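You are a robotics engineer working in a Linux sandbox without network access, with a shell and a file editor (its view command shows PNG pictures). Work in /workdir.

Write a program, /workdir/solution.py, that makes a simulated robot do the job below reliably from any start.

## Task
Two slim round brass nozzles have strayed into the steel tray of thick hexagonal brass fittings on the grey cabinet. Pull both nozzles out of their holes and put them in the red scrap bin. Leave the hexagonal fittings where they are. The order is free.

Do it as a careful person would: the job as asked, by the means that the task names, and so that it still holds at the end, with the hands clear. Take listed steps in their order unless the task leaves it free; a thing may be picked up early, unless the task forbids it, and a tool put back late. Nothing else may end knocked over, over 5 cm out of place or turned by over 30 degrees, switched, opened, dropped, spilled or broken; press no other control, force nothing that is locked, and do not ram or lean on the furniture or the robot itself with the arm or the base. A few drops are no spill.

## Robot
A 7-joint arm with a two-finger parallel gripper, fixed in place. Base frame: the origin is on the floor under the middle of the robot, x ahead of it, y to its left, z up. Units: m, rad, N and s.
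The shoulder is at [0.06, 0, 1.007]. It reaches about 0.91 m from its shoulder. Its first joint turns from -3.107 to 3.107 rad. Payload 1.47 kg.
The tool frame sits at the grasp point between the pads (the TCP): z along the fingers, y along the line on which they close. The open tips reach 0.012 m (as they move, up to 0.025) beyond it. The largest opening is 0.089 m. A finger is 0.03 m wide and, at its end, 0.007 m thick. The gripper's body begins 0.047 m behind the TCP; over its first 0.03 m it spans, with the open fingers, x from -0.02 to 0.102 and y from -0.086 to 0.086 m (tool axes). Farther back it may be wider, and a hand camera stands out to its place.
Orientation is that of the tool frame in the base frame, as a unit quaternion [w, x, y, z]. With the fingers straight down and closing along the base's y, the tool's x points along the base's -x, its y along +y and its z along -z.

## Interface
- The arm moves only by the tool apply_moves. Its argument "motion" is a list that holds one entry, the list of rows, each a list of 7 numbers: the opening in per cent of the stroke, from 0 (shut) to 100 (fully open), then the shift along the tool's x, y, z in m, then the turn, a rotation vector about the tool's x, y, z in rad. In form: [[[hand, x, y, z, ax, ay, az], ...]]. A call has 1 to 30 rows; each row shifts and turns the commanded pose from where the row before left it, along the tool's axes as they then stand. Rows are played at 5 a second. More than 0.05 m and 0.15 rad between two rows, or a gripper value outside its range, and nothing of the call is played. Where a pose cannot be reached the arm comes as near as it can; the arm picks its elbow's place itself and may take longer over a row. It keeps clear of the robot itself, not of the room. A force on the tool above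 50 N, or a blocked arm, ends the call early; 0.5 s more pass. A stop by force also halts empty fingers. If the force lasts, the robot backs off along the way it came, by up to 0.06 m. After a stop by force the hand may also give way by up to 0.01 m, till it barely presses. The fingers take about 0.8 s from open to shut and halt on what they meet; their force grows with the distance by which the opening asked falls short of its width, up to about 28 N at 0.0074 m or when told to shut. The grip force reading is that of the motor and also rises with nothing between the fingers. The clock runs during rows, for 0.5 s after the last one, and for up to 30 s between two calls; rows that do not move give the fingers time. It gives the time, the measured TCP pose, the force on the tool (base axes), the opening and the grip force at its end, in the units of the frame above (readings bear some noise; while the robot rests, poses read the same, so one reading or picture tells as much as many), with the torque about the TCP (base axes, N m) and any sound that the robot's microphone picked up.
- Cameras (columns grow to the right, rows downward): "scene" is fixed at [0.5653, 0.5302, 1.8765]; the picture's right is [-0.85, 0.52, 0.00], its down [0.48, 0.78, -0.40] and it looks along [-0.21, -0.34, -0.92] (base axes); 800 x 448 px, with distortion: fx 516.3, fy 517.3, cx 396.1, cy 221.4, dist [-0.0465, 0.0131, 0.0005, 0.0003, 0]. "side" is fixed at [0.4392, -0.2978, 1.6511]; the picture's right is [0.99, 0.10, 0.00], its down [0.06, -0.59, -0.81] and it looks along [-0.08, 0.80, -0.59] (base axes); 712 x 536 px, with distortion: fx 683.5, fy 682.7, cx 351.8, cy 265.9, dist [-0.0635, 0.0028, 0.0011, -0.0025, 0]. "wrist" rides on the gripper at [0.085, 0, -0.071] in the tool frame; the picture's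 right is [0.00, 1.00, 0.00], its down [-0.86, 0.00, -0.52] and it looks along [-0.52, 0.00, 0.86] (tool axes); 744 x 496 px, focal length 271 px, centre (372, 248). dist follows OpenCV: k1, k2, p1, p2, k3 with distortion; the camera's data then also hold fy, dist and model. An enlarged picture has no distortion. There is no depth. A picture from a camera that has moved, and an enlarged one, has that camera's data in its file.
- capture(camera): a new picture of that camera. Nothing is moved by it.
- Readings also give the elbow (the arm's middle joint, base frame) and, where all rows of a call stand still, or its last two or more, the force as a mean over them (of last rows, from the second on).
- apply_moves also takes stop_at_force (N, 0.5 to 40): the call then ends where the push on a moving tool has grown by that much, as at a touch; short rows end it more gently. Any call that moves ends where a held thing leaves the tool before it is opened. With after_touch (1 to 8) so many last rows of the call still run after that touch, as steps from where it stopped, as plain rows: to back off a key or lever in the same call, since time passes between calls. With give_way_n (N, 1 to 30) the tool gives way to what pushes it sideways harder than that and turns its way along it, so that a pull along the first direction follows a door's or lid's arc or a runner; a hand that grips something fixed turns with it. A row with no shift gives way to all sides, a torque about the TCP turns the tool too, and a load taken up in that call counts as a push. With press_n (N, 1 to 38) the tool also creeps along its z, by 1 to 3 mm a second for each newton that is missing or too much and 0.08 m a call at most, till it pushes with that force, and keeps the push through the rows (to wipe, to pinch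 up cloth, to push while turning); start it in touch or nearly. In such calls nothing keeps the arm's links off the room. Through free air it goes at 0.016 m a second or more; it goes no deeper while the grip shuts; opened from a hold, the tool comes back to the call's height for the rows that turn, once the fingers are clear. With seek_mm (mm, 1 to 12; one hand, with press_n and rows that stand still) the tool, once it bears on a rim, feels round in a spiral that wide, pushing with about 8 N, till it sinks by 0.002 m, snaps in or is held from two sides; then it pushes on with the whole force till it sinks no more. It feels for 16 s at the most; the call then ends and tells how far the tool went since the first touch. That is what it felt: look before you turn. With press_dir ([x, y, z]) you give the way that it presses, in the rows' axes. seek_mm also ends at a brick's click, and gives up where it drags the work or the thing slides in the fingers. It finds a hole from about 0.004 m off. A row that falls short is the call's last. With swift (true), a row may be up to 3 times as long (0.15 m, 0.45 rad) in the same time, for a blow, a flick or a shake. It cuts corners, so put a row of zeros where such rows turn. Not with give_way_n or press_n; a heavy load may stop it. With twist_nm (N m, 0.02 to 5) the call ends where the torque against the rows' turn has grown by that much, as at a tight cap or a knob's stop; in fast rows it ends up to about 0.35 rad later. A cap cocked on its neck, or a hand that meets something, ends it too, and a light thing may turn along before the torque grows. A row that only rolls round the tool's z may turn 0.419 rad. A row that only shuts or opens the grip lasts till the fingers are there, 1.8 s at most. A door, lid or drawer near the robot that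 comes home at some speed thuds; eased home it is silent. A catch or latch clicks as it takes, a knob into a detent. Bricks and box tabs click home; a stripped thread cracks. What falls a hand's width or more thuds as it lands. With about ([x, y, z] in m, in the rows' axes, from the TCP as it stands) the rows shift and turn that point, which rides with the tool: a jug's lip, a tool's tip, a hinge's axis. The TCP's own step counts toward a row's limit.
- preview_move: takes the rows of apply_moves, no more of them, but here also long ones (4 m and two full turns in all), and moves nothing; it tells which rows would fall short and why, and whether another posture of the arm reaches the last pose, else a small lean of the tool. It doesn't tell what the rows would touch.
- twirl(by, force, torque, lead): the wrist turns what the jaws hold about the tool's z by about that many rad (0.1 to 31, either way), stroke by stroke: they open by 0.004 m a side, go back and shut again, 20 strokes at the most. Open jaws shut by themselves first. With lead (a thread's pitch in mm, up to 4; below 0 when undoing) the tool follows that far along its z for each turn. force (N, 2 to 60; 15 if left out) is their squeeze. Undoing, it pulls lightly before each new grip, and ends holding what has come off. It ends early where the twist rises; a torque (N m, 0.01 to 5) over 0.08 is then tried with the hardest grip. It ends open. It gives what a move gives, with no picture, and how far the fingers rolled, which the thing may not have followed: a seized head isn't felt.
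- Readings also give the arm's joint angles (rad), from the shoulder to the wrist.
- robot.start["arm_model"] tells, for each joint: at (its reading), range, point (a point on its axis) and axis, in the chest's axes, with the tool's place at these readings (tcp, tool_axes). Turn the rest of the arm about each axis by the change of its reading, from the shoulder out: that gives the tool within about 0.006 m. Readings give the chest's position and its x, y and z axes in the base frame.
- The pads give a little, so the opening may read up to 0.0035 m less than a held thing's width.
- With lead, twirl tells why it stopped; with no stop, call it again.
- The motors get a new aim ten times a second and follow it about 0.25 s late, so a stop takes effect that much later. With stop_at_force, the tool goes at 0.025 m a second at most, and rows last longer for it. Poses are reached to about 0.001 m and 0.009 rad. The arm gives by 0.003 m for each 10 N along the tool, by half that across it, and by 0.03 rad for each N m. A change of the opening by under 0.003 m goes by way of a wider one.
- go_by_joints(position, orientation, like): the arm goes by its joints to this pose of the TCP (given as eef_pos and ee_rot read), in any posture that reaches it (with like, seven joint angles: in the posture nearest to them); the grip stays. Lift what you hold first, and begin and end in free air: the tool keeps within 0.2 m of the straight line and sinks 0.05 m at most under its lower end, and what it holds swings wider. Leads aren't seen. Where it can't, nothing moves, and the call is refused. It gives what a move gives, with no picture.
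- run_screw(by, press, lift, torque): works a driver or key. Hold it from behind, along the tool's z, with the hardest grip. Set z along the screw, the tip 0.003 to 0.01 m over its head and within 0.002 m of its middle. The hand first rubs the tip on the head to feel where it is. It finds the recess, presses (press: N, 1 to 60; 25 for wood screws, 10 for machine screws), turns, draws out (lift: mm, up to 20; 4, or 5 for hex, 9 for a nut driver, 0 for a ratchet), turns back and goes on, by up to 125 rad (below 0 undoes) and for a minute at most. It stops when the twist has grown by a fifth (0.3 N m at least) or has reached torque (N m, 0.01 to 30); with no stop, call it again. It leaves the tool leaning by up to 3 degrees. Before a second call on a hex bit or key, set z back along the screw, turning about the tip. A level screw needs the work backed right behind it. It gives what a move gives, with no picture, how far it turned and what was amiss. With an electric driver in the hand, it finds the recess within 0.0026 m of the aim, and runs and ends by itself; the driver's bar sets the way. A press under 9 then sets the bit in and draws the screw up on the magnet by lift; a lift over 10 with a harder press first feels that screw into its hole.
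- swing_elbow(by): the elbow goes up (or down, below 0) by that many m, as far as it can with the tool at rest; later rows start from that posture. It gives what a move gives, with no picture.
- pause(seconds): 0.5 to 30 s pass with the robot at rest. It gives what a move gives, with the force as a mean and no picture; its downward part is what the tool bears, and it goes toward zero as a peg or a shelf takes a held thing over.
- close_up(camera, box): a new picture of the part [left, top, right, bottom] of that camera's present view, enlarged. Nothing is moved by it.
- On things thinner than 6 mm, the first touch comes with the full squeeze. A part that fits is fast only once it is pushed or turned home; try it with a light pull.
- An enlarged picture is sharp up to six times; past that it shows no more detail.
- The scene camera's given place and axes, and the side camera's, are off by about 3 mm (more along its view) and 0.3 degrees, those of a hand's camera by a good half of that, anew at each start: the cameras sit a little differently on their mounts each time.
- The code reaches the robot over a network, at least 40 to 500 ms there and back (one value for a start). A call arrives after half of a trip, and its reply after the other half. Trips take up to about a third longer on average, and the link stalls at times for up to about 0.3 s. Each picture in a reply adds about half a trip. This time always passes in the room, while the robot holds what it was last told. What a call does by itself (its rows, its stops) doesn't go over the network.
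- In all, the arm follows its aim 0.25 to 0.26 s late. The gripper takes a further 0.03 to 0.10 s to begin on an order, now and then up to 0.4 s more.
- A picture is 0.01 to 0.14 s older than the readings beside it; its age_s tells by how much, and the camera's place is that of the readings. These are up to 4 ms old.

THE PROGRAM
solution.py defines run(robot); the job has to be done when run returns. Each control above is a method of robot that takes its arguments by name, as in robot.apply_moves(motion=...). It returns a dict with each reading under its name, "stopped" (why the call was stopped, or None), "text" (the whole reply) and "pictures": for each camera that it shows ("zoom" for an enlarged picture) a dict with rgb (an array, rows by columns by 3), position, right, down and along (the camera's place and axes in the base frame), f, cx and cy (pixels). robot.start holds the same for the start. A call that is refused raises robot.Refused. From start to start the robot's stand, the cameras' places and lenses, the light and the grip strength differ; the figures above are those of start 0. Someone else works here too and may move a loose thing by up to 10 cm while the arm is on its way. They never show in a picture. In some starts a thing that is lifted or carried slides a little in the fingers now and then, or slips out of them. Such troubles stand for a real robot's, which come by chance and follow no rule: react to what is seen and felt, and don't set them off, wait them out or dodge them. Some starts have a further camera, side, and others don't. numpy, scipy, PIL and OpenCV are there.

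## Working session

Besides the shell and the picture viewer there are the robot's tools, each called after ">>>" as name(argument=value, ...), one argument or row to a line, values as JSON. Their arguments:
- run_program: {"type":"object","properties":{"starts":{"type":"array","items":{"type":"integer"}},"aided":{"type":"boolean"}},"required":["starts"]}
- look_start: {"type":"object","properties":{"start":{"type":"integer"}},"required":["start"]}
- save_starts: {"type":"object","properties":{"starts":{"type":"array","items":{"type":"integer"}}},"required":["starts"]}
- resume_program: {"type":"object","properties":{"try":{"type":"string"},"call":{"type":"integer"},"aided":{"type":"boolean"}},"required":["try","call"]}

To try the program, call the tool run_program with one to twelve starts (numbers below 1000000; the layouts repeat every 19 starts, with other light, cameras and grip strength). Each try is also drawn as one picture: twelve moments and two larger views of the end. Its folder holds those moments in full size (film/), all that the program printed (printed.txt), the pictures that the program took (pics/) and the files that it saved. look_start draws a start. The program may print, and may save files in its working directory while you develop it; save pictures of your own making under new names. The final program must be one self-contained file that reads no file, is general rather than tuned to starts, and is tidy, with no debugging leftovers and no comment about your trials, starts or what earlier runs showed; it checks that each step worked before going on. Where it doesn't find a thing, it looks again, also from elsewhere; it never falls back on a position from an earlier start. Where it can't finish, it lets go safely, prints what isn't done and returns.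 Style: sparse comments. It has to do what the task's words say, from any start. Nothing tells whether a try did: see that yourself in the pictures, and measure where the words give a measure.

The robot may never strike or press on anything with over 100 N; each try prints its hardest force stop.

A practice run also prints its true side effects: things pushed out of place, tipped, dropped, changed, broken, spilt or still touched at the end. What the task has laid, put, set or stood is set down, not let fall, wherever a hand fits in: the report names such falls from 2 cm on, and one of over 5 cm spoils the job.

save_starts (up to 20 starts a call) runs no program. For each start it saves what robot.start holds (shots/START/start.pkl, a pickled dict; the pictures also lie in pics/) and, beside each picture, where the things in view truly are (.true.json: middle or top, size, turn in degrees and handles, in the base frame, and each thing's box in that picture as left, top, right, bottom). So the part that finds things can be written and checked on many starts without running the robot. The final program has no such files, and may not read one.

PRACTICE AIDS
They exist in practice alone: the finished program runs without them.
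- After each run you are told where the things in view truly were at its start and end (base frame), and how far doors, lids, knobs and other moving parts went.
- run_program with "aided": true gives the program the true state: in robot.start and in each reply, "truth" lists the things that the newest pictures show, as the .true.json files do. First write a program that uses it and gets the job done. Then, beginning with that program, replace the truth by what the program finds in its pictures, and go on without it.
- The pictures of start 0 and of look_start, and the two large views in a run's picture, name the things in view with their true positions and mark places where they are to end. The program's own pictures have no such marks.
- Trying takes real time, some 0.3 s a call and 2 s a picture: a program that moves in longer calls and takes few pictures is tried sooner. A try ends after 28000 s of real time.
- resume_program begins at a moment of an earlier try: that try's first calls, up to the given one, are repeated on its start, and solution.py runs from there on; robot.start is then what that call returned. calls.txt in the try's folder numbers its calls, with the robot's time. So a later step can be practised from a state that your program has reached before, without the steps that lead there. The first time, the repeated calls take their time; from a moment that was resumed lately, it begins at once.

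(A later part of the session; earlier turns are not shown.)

>>> run_program(
  starts=[13,22,24,29,37,38],
  aided=true,
)

```text
start 13: the program ran to its end; ended at 320 s after 170 calls; force stops 0; side effects: none; picture: runs/011_start13/film.png
truly, at the start (base frame, m): brass nozzle middle [0.567, 0.501, 0.979], turned -135.0 degrees; scrap bin middle [0.649, 0.338, 1.028], turned -45.0 degrees; brass nozzle middle [0.489, 0.422, 0.979], turned -135.0 degrees
truly, at the end (base frame, m): brass nozzle middle [0.668, 0.358, 0.981], turned -39.0 degrees; scrap bin middle [0.649, 0.338, 1.028], turned -45.0 degrees; brass nozzle middle [0.635, 0.311, 0.981], turned 125.0 degrees
Setback: the nozzle slipped out of the fingers
Setback: the nozzle slipped out of the fingers
Setback: the nozzle slipped out of the fingers
Setback: the nozzle slipped out of the fingers
Setback: the nozzle slipped out of the fingers
Both nozzles are in the scrap bin.

start 22: the program ran to its end; ended at 121 s after 63 calls; force stops 0; side effects: none; picture: runs/011_start22/film.png
truly, at the start (base frame, m): brass nozzle middle [0.461, 0.536, 0.979], turned -135.0 degrees; scrap bin middle [0.543, 0.373, 1.028], turned -45.0 degrees; brass nozzle middle [0.382, 0.458, 0.979], turned -135.0 degrees
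truly, at the end (base frame, m): brass nozzle middle [0.532, 0.362, 0.995], turned -127.0 degrees; scrap bin middle [0.543, 0.373, 1.028], turned -45.0 degrees; brass nozzle middle [0.563, 0.394, 0.995], turned -129.0 degrees
Both nozzles are in the scrap bin.

start 24: the program ran to its end; ended at 166 s after 89 calls; force stops 0; side effects: none; picture: runs/011_start24/film.png
truly, at the start (base frame, m): brass nozzle middle [0.496, 0.501, 0.979], turned -135.0 degrees; scrap bin middle [0.578, 0.338, 1.028], turned -45.0 degrees; brass nozzle middle [0.418, 0.422, 0.979], turned -135.0 degrees
truly, at the end (base frame, m): brass nozzle middle [0.6, 0.359, 0.995], turned -135.0 degrees; scrap bin middle [0.578, 0.338, 1.028], turned -45.0 degrees; brass nozzle middle [0.566, 0.327, 0.995], turned -134.0 degrees
Setback: the nozzle slipped out of the fingers
Both nozzles are in the scrap bin.

start 29: the program ran to its end; ended at 131 s after 63 calls; force stops 0; side effects: none; picture: runs/011_start29/film.png
truly, at the start (base frame, m): brass nozzle middle [0.567, 0.501, 0.979], turned -135.0 degrees; scrap bin middle [0.649, 0.338, 1.028], turned -45.0 degrees; brass nozzle middle [0.489, 0.422, 0.979], turned -135.0 degrees
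truly, at the end (base frame, m): brass nozzle middle [0.638, 0.326, 0.995], turned -135.0 degrees; scrap bin middle [0.649, 0.338, 1.028], turned -45.0 degrees; brass nozzle middle [0.668, 0.358, 0.995], turned -123.0 degrees
Both nozzles are in the scrap bin.

start 37: the program ran to its end; ended at 126 s after 66 calls; force stops 0; side effects: none; picture: runs/011_start37/film.png
truly, at the start (base frame, m): brass nozzle middle [0.461, 0.536, 0.979], turned -135.0 degrees; scrap bin middle [0.543, 0.373, 1.028], turned -45.0 degrees; brass nozzle middle [0.382, 0.458, 0.979], turned -135.0 degrees
truly, at the end (base frame, m): brass nozzle middle [0.563, 0.396, 0.995], turned -136.0 degrees; scrap bin middle [0.543, 0.373, 1.028], turned -45.0 degrees; brass nozzle middle [0.532, 0.363, 0.995], turned -141.0 degrees
Both nozzles are in the scrap bin.

start 38: the program ran to its end; ended at 125 s after 64 calls; force stops 0; side effects: none; picture: runs/011_start38/film.png
truly, at the start (base frame, m): brass nozzle middle [0.461, 0.465, 0.979], turned -135.0 degrees; scrap bin middle [0.543, 0.303, 1.028], turned -45.0 degrees; brass nozzle middle [0.382, 0.387, 0.979], turned -135.0 degrees
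truly, at the end (base frame, m): brass nozzle middle [0.531, 0.292, 0.995], turned -135.0 degrees; scrap bin middle [0.543, 0.303, 1.028], turned -45.0 degrees; brass nozzle middle [0.564, 0.324, 0.995], turned -141.0 degrees
Both nozzles are in the scrap bin.
```

```bash
cd /workdir && wc -l dev/main.py && sed -n 1,470p dev/main.py
```

```text
932 dev/main.py
"""Pull the two round nozzles out of the tray of hexagonal fittings and set them down in the red bin."""
from dataclasses import dataclass
from itertools import product

import cv2
import numpy as np
from numpy.lib.stride_tricks import sliding_window_view
from scipy.ndimage import map_coordinates
from scipy.spatial import cKDTree
from scipy.spatial.transform import Rotation as Rot

UP = np.array([0.0, 0.0, 1.0])
WANTED = 2

# The nozzle's radius along its axis, from the threaded foot to the barbed head.
RING_AT = np.linspace(-0.025, 0.025, 26)
RING_RADIUS = np.interp(
    RING_AT,
    [-0.025, -0.012, -0.0115, -0.0025, 0.0005, 0.015, 0.0155, 0.02, 0.025],
    [0.0083, 0.0083, 0.011, 0.011, 0.0067, 0.0067, 0.008, 0.008, 0.006])

HEAD, COLLAR, FOOT = (0.018, 0.008), (-0.007, 0.011), (-0.019, 0.0083)

# A fitting in its hole, as cylinders (radius, bottom, top) over the tray's plate.
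FITTING_SHAPE = ((0.015, 0.0, 0.013), (0.008, 0.013, 0.038))

PITCH, ROWS, COLUMNS, HOLE_RADIUS = 0.037, 12, 7, 0.0105
HOLES = np.array([[PITCH * (i - (ROWS - 1) / 2), PITCH * (j - (COLUMNS - 1) / 2), 0.0]
                  for i in range(ROWS) for j in range(COLUMNS)])
TRAY_INSIDE, TRAY_OUTSIDE, RIM_HEIGHT = (0.228, 0.148), (0.24, 0.16), 0.033

# Half length and half width of the bin; its low wall is at -x.
BIN_FOOT, BIN_TOP, BIN_HEIGHT, BIN_LOW_WALL, BIN_FLOOR = (0.105, 0.069), (0.1175, 0.074), 0.125, 0.063, 0.004

STROKE, FINGER_WIDTH, FINGER_THICKNESS, TIP_OPEN, PAD_LENGTH = 0.089, 0.03, 0.007, 0.012, 0.037
CAMERA, CAMERA_TILT = np.array([0.085, 0.0, -0.071]), np.radians(31)
WRIST_BACK, WRIST_OFFSET, WRIST_REACH = 0.247, 0.076, 0.628
TRAVEL_HEIGHT, LOOK_HEIGHT = 0.2, 0.235
LOOK_SHIFTS = [(0, 0, 0), (0.04, -0.03, 0), (-0.04, 0.02, 0), (0.08, 0, 0)]
MAX_ROUNDS = 20


def unit(v):
    return v / np.maximum(np.linalg.norm(v, axis=-1, keepdims=True), 1e-9)


def ramp(x, low, high):
    return np.clip((x - low) / (high - low), 0, 1)


def climb(score, seeds, spread, keep=3, rounds=12, brood=40):
    """Maximise a batched score by random search with a shrinking spread round the best seeds."""
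    rng = np.random.default_rng(0)
    seeds = np.asarray(seeds, float)
    points = seeds[np.argsort(-score(seeds))[:keep]]
    for k in range(rounds):
        steps = rng.normal(size=(brood // 2, len(spread))) * spread * 0.78 ** k
        trials = points[:, None] + np.vstack([steps, -steps])
        ranks = np.argsort(-score(trials.reshape(-1, len(spread))).reshape(len(points), -1))
        points = np.take_along_axis(trials, ranks[:, :brood // 10, None], 1).mean(1)
    values = score(points)
    return points[values.argmax()], values.max()


class Frame:
    """A level frame given by its origin and heading."""

    def __init__(self, x, y, z, yaw):
        self.origin, self.yaw = np.array([x, y, z]), yaw
        c, s = np.cos(yaw), np.sin(yaw)
        self.axes = np.array([[c, -s, 0], [s, c, 0], [0, 0, 1]])

    def world(self, local):
        return np.asarray(local) @ self.axes.T + self.origin

    def local(self, world):
        return (np.asarray(world) - self.origin) @ self.axes


def colour_gains(rgb):
    """Channel gains that take a camera's colour cast out, so that the workshop's greys are slightly blue."""
    light = np.log(cv2.blur(rgb.astype(np.float32), (3, 3)) + 20).reshape(-1, 3)
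    tint = light - light[:, 1:2]
    grey = (abs(tint).max(1) < 0.2) & (light[:, 1] > np.log(80)) & (light.max(1) < np.log(260))
    if grey.sum() < 1000:
        return np.ones(3, np.float32)
    return np.exp(1.15 * (np.array([-0.07, 0, 0.1]) - np.median(tint[grey], axis=0))).astype(np.float32)


class View:
    """A picture as maps of evidence for brass and for red: +1 yes, -1 no, near 0 in glare or darkness."""

    def __init__(self, picture, gains=None):
        self.eye = np.array(picture["position"], float)
        self.axes = np.array([picture["right"], picture["down"], picture["along"]], float)
        self.focal = np.array([picture["f"], picture.get("fy", picture["f"])], float)
        self.centre = np.array([picture["cx"], picture["cy"]], float) - 0.5
        rgb = np.asarray(picture["rgb"], np.float32)
        if picture.get("dist") is not None:
            lens = np.array([[self.focal[0], 0, self.centre[0]], [0, self.focal[1], self.centre[1]], [0, 0, 1]])
            rgb = cv2.undistort(rgb, lens, np.array(picture["dist"], float))
        self.gains = colour_gains(rgb) if gains is None else gains
        rgb = cv2.GaussianBlur(rgb, (0, 0), 0.6) * self.gains
        r, g, b = rgb.transpose(2, 0, 1)
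        self.value = rgb.max(2)
        lit = ramp(self.value, 55, 85)
        red = ramp((r + 20) / (g + 20), 1.2, 1.45) * ramp((g + 20) / (b + 20), 1.25, 1.1)
        brass = ramp(r - b, 6, 24) * ramp(0.93 * g - b, -5, 7)
        glare = ramp(r, 205, 230) * ramp(g, 205, 230)
        self.brass = lit * (brass - (1 - brass) * (1 - 0.85 * glare))
        self.red = red - (1 - red) * (0.2 + 0.8 * lit)
        self.gold = ramp(np.minimum(r - b, 1.5 * (g - b)) / (self.value + 20), 0.08, 0.35)
        self.hand, self.tool = np.zeros(r.shape, np.uint8), None

    def project(self, points):
        p = (np.asarray(points) - self.eye) @ self.axes.T
        return p[..., :2] / np.maximum(p[..., 2:], 1e-3) * self.focal + self.centre

    def on_level(self, pixel, z):
        ray = np.append((np.asarray(pixel) - self.centre) / self.focal, 1) @ self.axes
        return self.eye + ray * (z - self.eye[2]) / ray[2]

    def sample(self, image, points):
        pixels = self.project(points)
        return map_coordinates(image, [pixels[..., 1], pixels[..., 0]], order=1)

    def cover(self, solids):
        """Mask of what some convex solids, each given by its corners, hide."""
        mask = np.zeros(self.red.shape, np.uint8)
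        for corners in solids:
            pixels = np.clip(self.project(corners), -5000, 5000)
            cv2.fillConvexPoly(mask, cv2.convexHull((pixels * 16).astype(np.int32)), 1, shift=4)
        return mask

    def unhidden(self, solids, spot, bin_frame):
        """Mask of where neither the hand, the solids nor a bin wall in front of the spot is in the way."""
        walls = []
        for face in bin_frame.world(bin_faces()[1:]):
            normal = np.cross(face[1] - face[0], face[2] - face[0])
            if (self.eye - face[0]) @ normal * ((spot - face[0]) @ normal) < 0:
                walls.append(face)
        return np.float32(1 - (self.hand | self.cover(solids) | cv2.dilate(self.cover(walls), np.ones((3, 3)))))


def mount_error(views):
    """How far the hand camera sits from its stated place (tool axes), judged by the outline of the open fingers."""
    edges, normals = [], []
    inner, outer, half, tip = STROKE / 2, STROKE / 2 + FINGER_THICKNESS, FINGER_WIDTH / 2, TIP_OPEN
    for side, t in product((-1, 1), np.linspace(0.15, 0.85, 6)):
        edges += [(half, side * (inner + t * FINGER_THICKNESS), tip), (half * (2 * t - 1), side * inner, tip),
                  (-half, side * inner, tip - 0.025 * t), (half, side * outer, tip - 0.012 * t)]
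        normals += [(0.86, 0, 0.52), (0, -side, 0), (0, -side, 0), (0, side, 0)]
    images = [cv2.GaussianBlur(ramp(view.value, 55, 130), (0, 0), 1.0) for view in views]

    def score(errors):
        total = 0
        for view, image in zip(views, images):
            position, rotation = view.tool
            for sign in (-1, 1):
                points = np.add(edges, sign * 0.0006 * np.array(normals)) - errors[:, None]
                total = total + sign * view.sample(image, position + points @ rotation.as_matrix().T).mean(1)
        return total / len(views)

    error, contrast = climb(score, list(product(np.linspace(-0.008, 0.008, 17), repeat=3)), [0.0006] * 3)
    return error if contrast > 0.2 else np.zeros(3)


def blobs(mask):
    """(area, centre) of each patch of a mask, the largest first."""
    _, _, stats, centres = cv2.connectedComponentsWithStats(mask.astype(np.uint8))
    return sorted(zip(stats[1:, cv2.CC_STAT_AREA], centres[1:]), key=lambda blob: -blob[0])


def bin_faces():
    def corner(sx, sy, z):
        half = np.add(BIN_FOOT, np.subtract(BIN_TOP, BIN_FOOT) * z / BIN_HEIGHT)
        return sx * half[0], sy * half[1], z

    def wall(a, b, height):
        return [corner(*a, 0), corner(*b, 0), corner(*b, height), corner(*a, height)]

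    return np.array([[corner(sx, sy, 0) for sx, sy in product((-1, 1), repeat=2)],
                     wall((-1, -1), (-1, 1), BIN_LOW_WALL), wall((1, -1), (1, 1), BIN_HEIGHT),
                     wall((-1, -1), (1, -1), BIN_HEIGHT), wall((-1, 1), (1, 1), BIN_HEIGHT)])


def find_bin(views, level, level_slack):
    """Frame of the bin's foot from its red outline, or None. It stands at about the given level."""
    faces = bin_faces()

    def overlaps(poses):
        result = []
        for pose in poses:
            masks = [view.cover(Frame(*pose).world(faces)) for view in views]
            result.append([(cv2.mean(view.red, mask)[0], cv2.countNonZero(mask)) for view, mask in zip(views, masks)])
        return np.array(result)

    patches = [blobs(view.red > 0.3)[:1] for view in views]
    weights = np.array([1 / max(found[0][0], 500) if found else 0 for found in patches])
    seeds = [[*view.on_level(centre, level + BIN_HEIGHT / 2)[:2], level, yaw]
             for view, found in zip(views, patches) for _, centre in found
             for yaw in np.radians(range(0, 360, 15))]
    if not seeds:
        return None

    def score(poses):
        return overlaps(poses).prod(2) @ weights

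    pose, _ = climb(score, seeds, [0.012, 0.012, level_slack, 0.1], keep=4, rounds=7, brood=20)
    turned = pose + [0, 0, 0, np.pi]
    pose, _ = climb(score, [pose, turned], [0.005, 0.005, level_slack / 2, 0.03], keep=2, brood=30)
    return Frame(*pose) if overlaps([pose])[0, :, 0].max() > 0.8 else None


def find_tray(views, bin_frame):
    """Frame of the middle of the tray's plate from its grid of holes and parts, or None."""
    cell, reach = PITCH / 20, 220
    grid = np.dstack([*np.mgrid[-reach:reach + 1, -reach:reach + 1] * cell, np.zeros((2 * reach + 1,) * 2)])
    ring = np.exp(-((np.hypot(*np.mgrid[-10:11, -10:11]) * cell - HOLE_RADIUS) / 0.002) ** 2)
    ring = (ring - ring.mean()) / (ring - ring.mean()).clip(0).sum()
    holes, parts, seen = 0, 0, 0.01
    for view in views:
        visible = 1 - (view.hand | view.cover(bin_frame.world(bin_faces()))).astype(np.float32)
        plate, tops = bin_frame.world(grid), bin_frame.world(grid + 0.03 * UP)
        edges = ramp(np.hypot(*np.gradient(view.sample(np.log(view.value + 20), plate))), 0, 0.12)
        brass = cv2.blur(view.sample(view.brass.clip(0) * visible, tops), (7, 7))
        weight = view.sample(visible, plate)
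        holes = holes + cv2.filter2D(edges, -1, ring) * weight * (brass < 0.1)
        parts = parts + ramp(brass, 0.1, 0.4) * weight
        seen = seen + cv2.blur(weight, (7, 7))
    holes, parts = holes / np.maximum(seen, 1), parts / np.maximum(seen, 1)

    def lookup(image, points):
        return map_coordinates(image, np.moveaxis(points[..., :2] / cell + reach, -1, 0), order=1)

    def sites(rows, columns):
        return np.dstack([*np.mgrid[-rows:rows + 1, -columns:columns + 1] * PITCH,
                          np.zeros((2 * rows + 1, 2 * columns + 1))])

    def score(poses):
        points = np.array([Frame(x, y, 0, yaw).world(sites(6, 6)) for x, y, yaw in poses])
        return (lookup(holes, points).clip(0) ** 2).sum((1, 2))

    phases = np.linspace(-PITCH / 2, PITCH / 2, 12, endpoint=False)
    (x, y, yaw), _ = climb(score, list(product(phases, phases, np.radians(range(-30, 31, 2)))), [0.0015, 0.0015, 0.015])
    lattice = Frame(x, y, 0, yaw).world(sites(ROWS, ROWS))
    on_tray = np.maximum(ramp(lookup(holes, lattice), 0.15, 0.35), lookup(parts, lattice))
    on_tray[lookup(seen, lattice) < 0.5] = 0.3
    on_tray[(abs(lattice[..., :2]) < BIN_FOOT).all(2)] = 1
    counts = sliding_window_view(on_tray, (ROWS, COLUMNS)).mean((2, 3))
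    i, j = np.unravel_index(counts.argmax(), counts.shape)
    middle = lattice[i:i + ROWS, j:j + COLUMNS].mean((0, 1))
    return Frame(*bin_frame.world(middle), bin_frame.yaw + yaw) if counts.max() > 0.5 else None


def fitting_solids(feet, margin):
    angles = np.linspace(0, 2 * np.pi, 16, endpoint=False)
    circle = np.column_stack([np.cos(angles), np.sin(angles), 0 * angles])
    return [np.vstack([foot + (radius + margin) * circle + z * UP for z in (bottom, top + margin)])
            for foot in feet for radius, bottom, top in FITTING_SHAPE]


def holes_without_fitting(views, tray, bin_frame):
    """Holes that are seen to be empty or to hold a part that ends within a hexagon's width."""
    feet = tray.world(HOLES)
    empty = (abs(bin_frame.local(feet)[:, :2]) < BIN_FOOT).all(1)
    slim, looks = 0, 1e-3
    for view in views:
        visible = 1 - (view.hand | view.cover(bin_frame.world(bin_faces()))).astype(np.float32)
        facing = np.arctan2(*(view.eye - feet)[:, 1::-1].T)[:, None] + np.linspace(-1.5, 1.5, 19)
        inner, outer = (feet[:, None] + np.dstack([r * np.cos(facing), r * np.sin(facing), 0 * facing + z])
                        for r, z in ((0.0095, 0.011), (0.013, 0.0)))
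        seen = np.minimum(view.sample(visible, inner), view.sample(visible, outer)).min(1) > 0.99
        empty |= seen & (view.sample(view.gold, inner).mean(1) < 0.03) & (view.sample(view.brass, inner).mean(1) < -0.5)
        slim = slim + seen * (view.sample(view.gold, inner) - view.sample(view.gold, outer)).mean(1)
        looks = looks + seen
    return empty | (slim / looks > 0.7)


class Nozzle:
    """A nozzle's middle and the direction from its foot to its head."""

    def __init__(self, centre, axis):
        self.centre, self.axis, self.fit = np.array(centre), unit(np.array(axis)), 0.0

    def solids(self, margin):
        side = unit(np.cross(self.axis, [0.6, 0.64, 0.48]))
        circle = Rot.from_rotvec(np.outer(np.linspace(0, 2 * np.pi, 16), self.axis)).apply(side)
        rings = self.centre + np.multiply.outer(RING_AT * (1 + margin / 0.025), self.axis)[:, None] \
            + np.multiply.outer(RING_RADIUS + margin, circle)
        return np.concatenate([rings[:-1], rings[1:]], axis=1)


def outline_overlap(view, image, poses, level):
    """Sum of an evidence map over the nozzle's outline (m2), and the outline's area, for rows of middle and axis."""
    centres, axes = poses[:, :3], unit(poses[:, 3:])
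    depth = np.linalg.norm(centres - view.eye, axis=1, keepdims=True)
    sight = (centres - view.eye) / depth
    cos = (axes * sight).sum(1, keepdims=True)
    along = unit(axes - cos * sight + 1e-6 * view.axes[0])
    across = np.cross(sight, along)
    scale = 1 / (1 + RING_AT * cos / depth)
    exposed = centres[:, 2:] + RING_AT * axes[:, 2:] > level - 0.002
    middle, major = RING_AT * np.sqrt((1 - cos ** 2).clip(0)) * scale, RING_RADIUS * scale * exposed
    minor = np.hypot(major * cos, 0.0013)
    low, high = (middle - minor).min(1, keepdims=True), (middle + minor).max(1, keepdims=True)
    t = low + (high - low) * (np.arange(24) + 0.5) / 24
    half = np.sqrt((major[:, None] ** 2 * (1 - ((t[..., None] - middle[:, None]) / minor[:, None]) ** 2)).max(2).clip(0))
    w = half[..., None] * (np.arange(10) - 4.5) / 5
    points = (centres[:, None] + t[..., None] * along[:, None])[:, :, None] + w[..., None] * across[:, None, None]
    area = 2 * half * (high - low) / 24
    return (view.sample(image, points).mean(2) * area).sum(1), area.sum(1)


def fit_nozzle(views, images, spot, level, holes):
    """The nozzle near a spot that best explains the brass maps, resting on a level that has some holes."""
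    images = [cv2.GaussianBlur(image, (0, 0), 0.0009 * view.focal[0] / np.linalg.norm(spot - view.eye))
              for view, image in zip(views, images)]

    def score(poses):
        axes = unit(poses[:, 3:])
        rise = axes[:, 2:]
        bottoms = poses[:, 2:3] + RING_AT * rise - RING_RADIUS * np.sqrt((1 - rise ** 2).clip(0))
        lowest = poses[:, :2] + RING_AT[bottoms.argmin(1), None] * axes[:, :2]
        off_hole = np.linalg.norm(lowest[:, None] - holes[:, :2], axis=2).min(1, initial=1)
        may_sink = 0.001 + (0.003 + 0.008 * abs(rise[:, 0]) ** 3) * ramp(off_hole, 0.011, 0.004)
        height = bottoms.min(1) - level
        overlap = np.mean([outline_overlap(view, image, poses, level)[0] for view, image in zip(views, images)], 0)
        return overlap - 0.03 * (-height - may_sink).clip(0) - 0.003 * height.clip(0) + 4e-6 * rise[:, 0]

    attitudes = [(UP, 0.013), (UP, 0.025), (-UP, 0.013), (-UP, 0.025)]
    attitudes += [([np.cos(a), np.sin(a), rise], 0.01 + 0.01 * abs(rise))
                  for a in np.radians(range(0, 360, 30)) for rise in (-1, 0, 1)]
    seeds = []
    for axis, height in attitudes:
        trials = np.array([[spot[0] + dx, spot[1] + dy, level + height, *unit(np.array(axis))]
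                           for dx, dy in product(np.linspace(-0.018, 0.018, 9 if axis[0] == axis[1] == 0 else 6), repeat=2)])
        seeds.append(trials[score(trials).argmax()])
    pose, _ = climb(score, seeds, [0.003] * 3 + [0.15] * 3, keep=10, rounds=8, brood=30)
    axis = unit(pose[3:])
    pose, _ = climb(score, [np.r_[pose[:3] + shift * axis, sign * axis] for sign, shift in ((1, 0), (-1, 0))],
                    [0.0015] * 3 + [0.09] * 3, keep=2, brood=60)
    return Nozzle(pose[:3], pose[3:])


def in_bin(point, bin_frame):
    return bool((abs(bin_frame.local(point)[:2]) < BIN_FOOT).all())


def agreement(nozzle, views, masks, level):
    """For each view, the brass evidence within the nozzle's outline and the share of that outline in sight."""
    pose = np.r_[nozzle.centre, nozzle.axis][None]
    return np.array([[np.divide(*outline_overlap(view, image, pose, level))[0] for image in (view.brass * mask, mask)]
                     for view, mask in zip(views, masks)]).T


def judge_nozzle(views, spot, others, tray, bin_frame):
    """Fit a nozzle near a spot, leaving aside what the other solids hide. None if the fit is poor."""
    binned = in_bin(spot, bin_frame)
    level, holes = tray.origin[2] + BIN_FLOOR * binned, tray.world(HOLES[:0] if binned else HOLES)
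    masks = [view.unhidden(others, spot, bin_frame) for view in views]
    usable = [(view, mask) for view, mask in zip(views, masks) if view.sample(cv2.blur(mask, (21, 21)), [spot])[0] > 0.1]
    if not usable:
        return None
    views, masks = zip(*usable)
    nozzle = fit_nozzle(views, [view.brass * mask for view, mask in usable], spot, level, holes)
    brass, shown = agreement(nozzle, views, masks, level)
    nozzle.fit = brass.sum() / (shown.sum() + 0.2)
    return nozzle if nozzle.fit > 0.4 and shown.max() > 0.4 else None


def find_nozzles(views, tray, bin_frame, fittings):
    """Nozzles in any attitude: the brass on and round the tray that the fittings do not account for."""
    region = [tray.world([[sx * (TRAY_OUTSIDE[0] + 0.03), sy * (TRAY_OUTSIDE[1] + 0.03), z]
                          for sx, sy, z in product((-1, 1), (-1, 1), (0, 0.04))])]
    solids = fitting_solids(fittings, 0.002)
    left = [(view.brass > 0.5) * view.cover(region) * (1 - view.cover(solids)) for view in views]
    left = [cv2.morphologyEx(mask, cv2.MORPH_OPEN, np.ones((3, 3))) for mask in left]
    nozzles = []
    for _ in range(WANTED + 4):
        patches = [(area * ((view.eye[2] - tray.origin[2]) / view.focal[0]) ** 2, k, centre)
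                   for k, view in enumerate(views) for area, centre in blobs(left[k])[:1]]
        area, k, centre = max(patches, key=lambda patch: patch[0], default=(0, 0, 0))
        if area < 1.2e-4:
            break
        spot = views[k].on_level(centre, tray.origin[2] + 0.015)
        others = solids + [solid for nozzle in nozzles for solid in nozzle.solids(0.001)]
        nozzle = judge_nozzle(views, spot, others, tray, bin_frame)
        if nozzle:
            nozzles.append(nozzle)
        for view, mask in zip(views, left):
            mask *= 1 - view.cover(nozzle.solids(0.003) if nozzle else fitting_solids([spot - 0.015 * UP], 0.01))
    return sorted(nozzles, key=lambda nozzle: -nozzle.fit)[:WANTED]


def tip_depth(opening):
    """How far the fingertips reach beyond the TCP; they swing on 55 mm links."""
    return TIP_OPEN - 0.042 + np.sqrt(0.055 ** 2 - (opening / 2 - 0.009) ** 2)


def hand_boxes(opening):
    """The hand as boxes (x0, x1, y0, y1, z0, z1) in tool axes: the two fingers' six pieces come first."""
    w, tip, x = opening / 2, tip_depth(opening), FINGER_WIDTH / 2
    jaw = [(-x, x, w, w + FINGER_THICKNESS, tip - 0.016, tip), (-x, x, w, w + 0.011, tip - 0.038, tip - 0.016),
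           (-x, x, w, w + 0.02, tip - 0.052, tip - 0.038), (-x, x, 0.01, w + 0.036, tip - 0.07, tip - 0.052),
           (-x, x, 0.03, w + 0.045, -0.09, tip - 0.07)]
    jaws = [box for x0, x1, y0, y1, z0, z1 in jaw for box in ((x0, x1, y0, y1, z0, z1), (x0, x1, -y1, -y0, z0, z1))]
    return jaws + [(-0.022, 0.022, -0.052, 0.052, -0.077, -0.047), (-0.038, 0.038, -0.052, 0.052, -0.15, -0.077),
                   (-0.055, -0.03, -0.02, 0.02, -0.115, -0.075), (0.06, 0.102, -0.02, 0.02, -0.105, -0.052),
                   (0.03, 0.102, -0.02, 0.02, -0.15, -0.105)]


def box_surface(box, spacing):
    ticks = [np.linspace(low, high, int(np.ceil((high - low) / spacing)) + 1) for low, high in np.reshape(box, (3, 2))]
    points = np.array(list(product(*ticks)))
    return points[(np.repeat(points, 2, axis=1) == box).any(1)]


def hand_points(opening):
    return np.vstack([box_surface(box, 0.006 if k < 4 else 0.012) for k, box in enumerate(hand_boxes(opening))])


def facing(yaw, tilt):
    """The tool pointing down with its x along a heading, and its fingers swung forward by tilt."""
    return Rot.from_euler("z", yaw) * Rot.from_euler("y", -tilt) * Rot.from_euler("x", np.pi)


def wrist_joints(position, rotation, shoulder):
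    """Where the last joint and the wrist's middle are, with the wrist swung toward the shoulder."""
    z = rotation.apply(UP)
    last = position - WRIST_BACK * z
    toward = shoulder - last
    return last, last + WRIST_OFFSET * unit(toward - (toward @ z) * z)


def in_reach(position, rotation, shoulder):
    return np.linalg.norm(wrist_joints(position, rotation, shoulder)[1] - shoulder) < WRIST_REACH


class Workspace:
    """What the hand has to keep clear of, and where the arm can go."""

    def __init__(self, tray, bin_frame, fittings, nozzles, shoulder):
        self.tray, self.shoulder, self.boxes = tray, shoulder, []
        for a, b, c, d in bin_frame.world(bin_faces()[1:]):
            along, upward = unit(b - a), unit(c + d - a - b)
            self.boxes.append(((a + b + c + d) / 4, np.column_stack([along, upward, np.cross(along, upward)]),
                               [np.linalg.norm(c - d) / 2, np.linalg.norm(c + d - a - b) / 4, 0.002]))
        length, width = BIN_TOP
        self.add_box(bin_frame, (length - 0.016, -width, BIN_HEIGHT - 0.025), (length, width, BIN_HEIGHT))
        (x0, y0), (x1, y1) = TRAY_INSIDE, TRAY_OUTSIDE
        for s in (-1, 1):
            self.add_box(bin_frame, (-length, s * (width - 0.011), BIN_LOW_WALL), (0.006 - length, s * width, BIN_HEIGHT))
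            self.add_box(tray, (-x1, s * y0, 0), (x1, s * y1, RIM_HEIGHT))
            self.add_box(tray, (s * x0, -y1, 0), (s * x1, y1, RIM_HEIGHT))
        self.fittings = fittings
        self.rings = np.array([[*(n.centre + s * n.axis), r] for n in nozzles
                               for s, r in zip(RING_AT[2:-1:3], RING_RADIUS[2:-1:3] + 0.001)]).reshape(-1, 4)

    def add_box(self, frame, corner, opposite):
        self.boxes.append((frame.world(np.add(corner, opposite) / 2), frame.axes, abs(np.subtract(corner, opposite)) / 2))

    def gap(self, points):
        """Distance of each point from the things on the tray, up to 2 cm."""
        gaps = np.full(points.shape[:-1], 0.02)
        for centre, axes, half in self.boxes:
            outside = abs((points - centre) @ axes) - half
            gaps = np.minimum(gaps, np.linalg.norm(outside.clip(0), axis=-1) + outside.max(-1).clip(None, 0))
        if len(self.fittings):
            radial = cKDTree(self.fittings[:, :2]).query(points[..., :2])[0]
```

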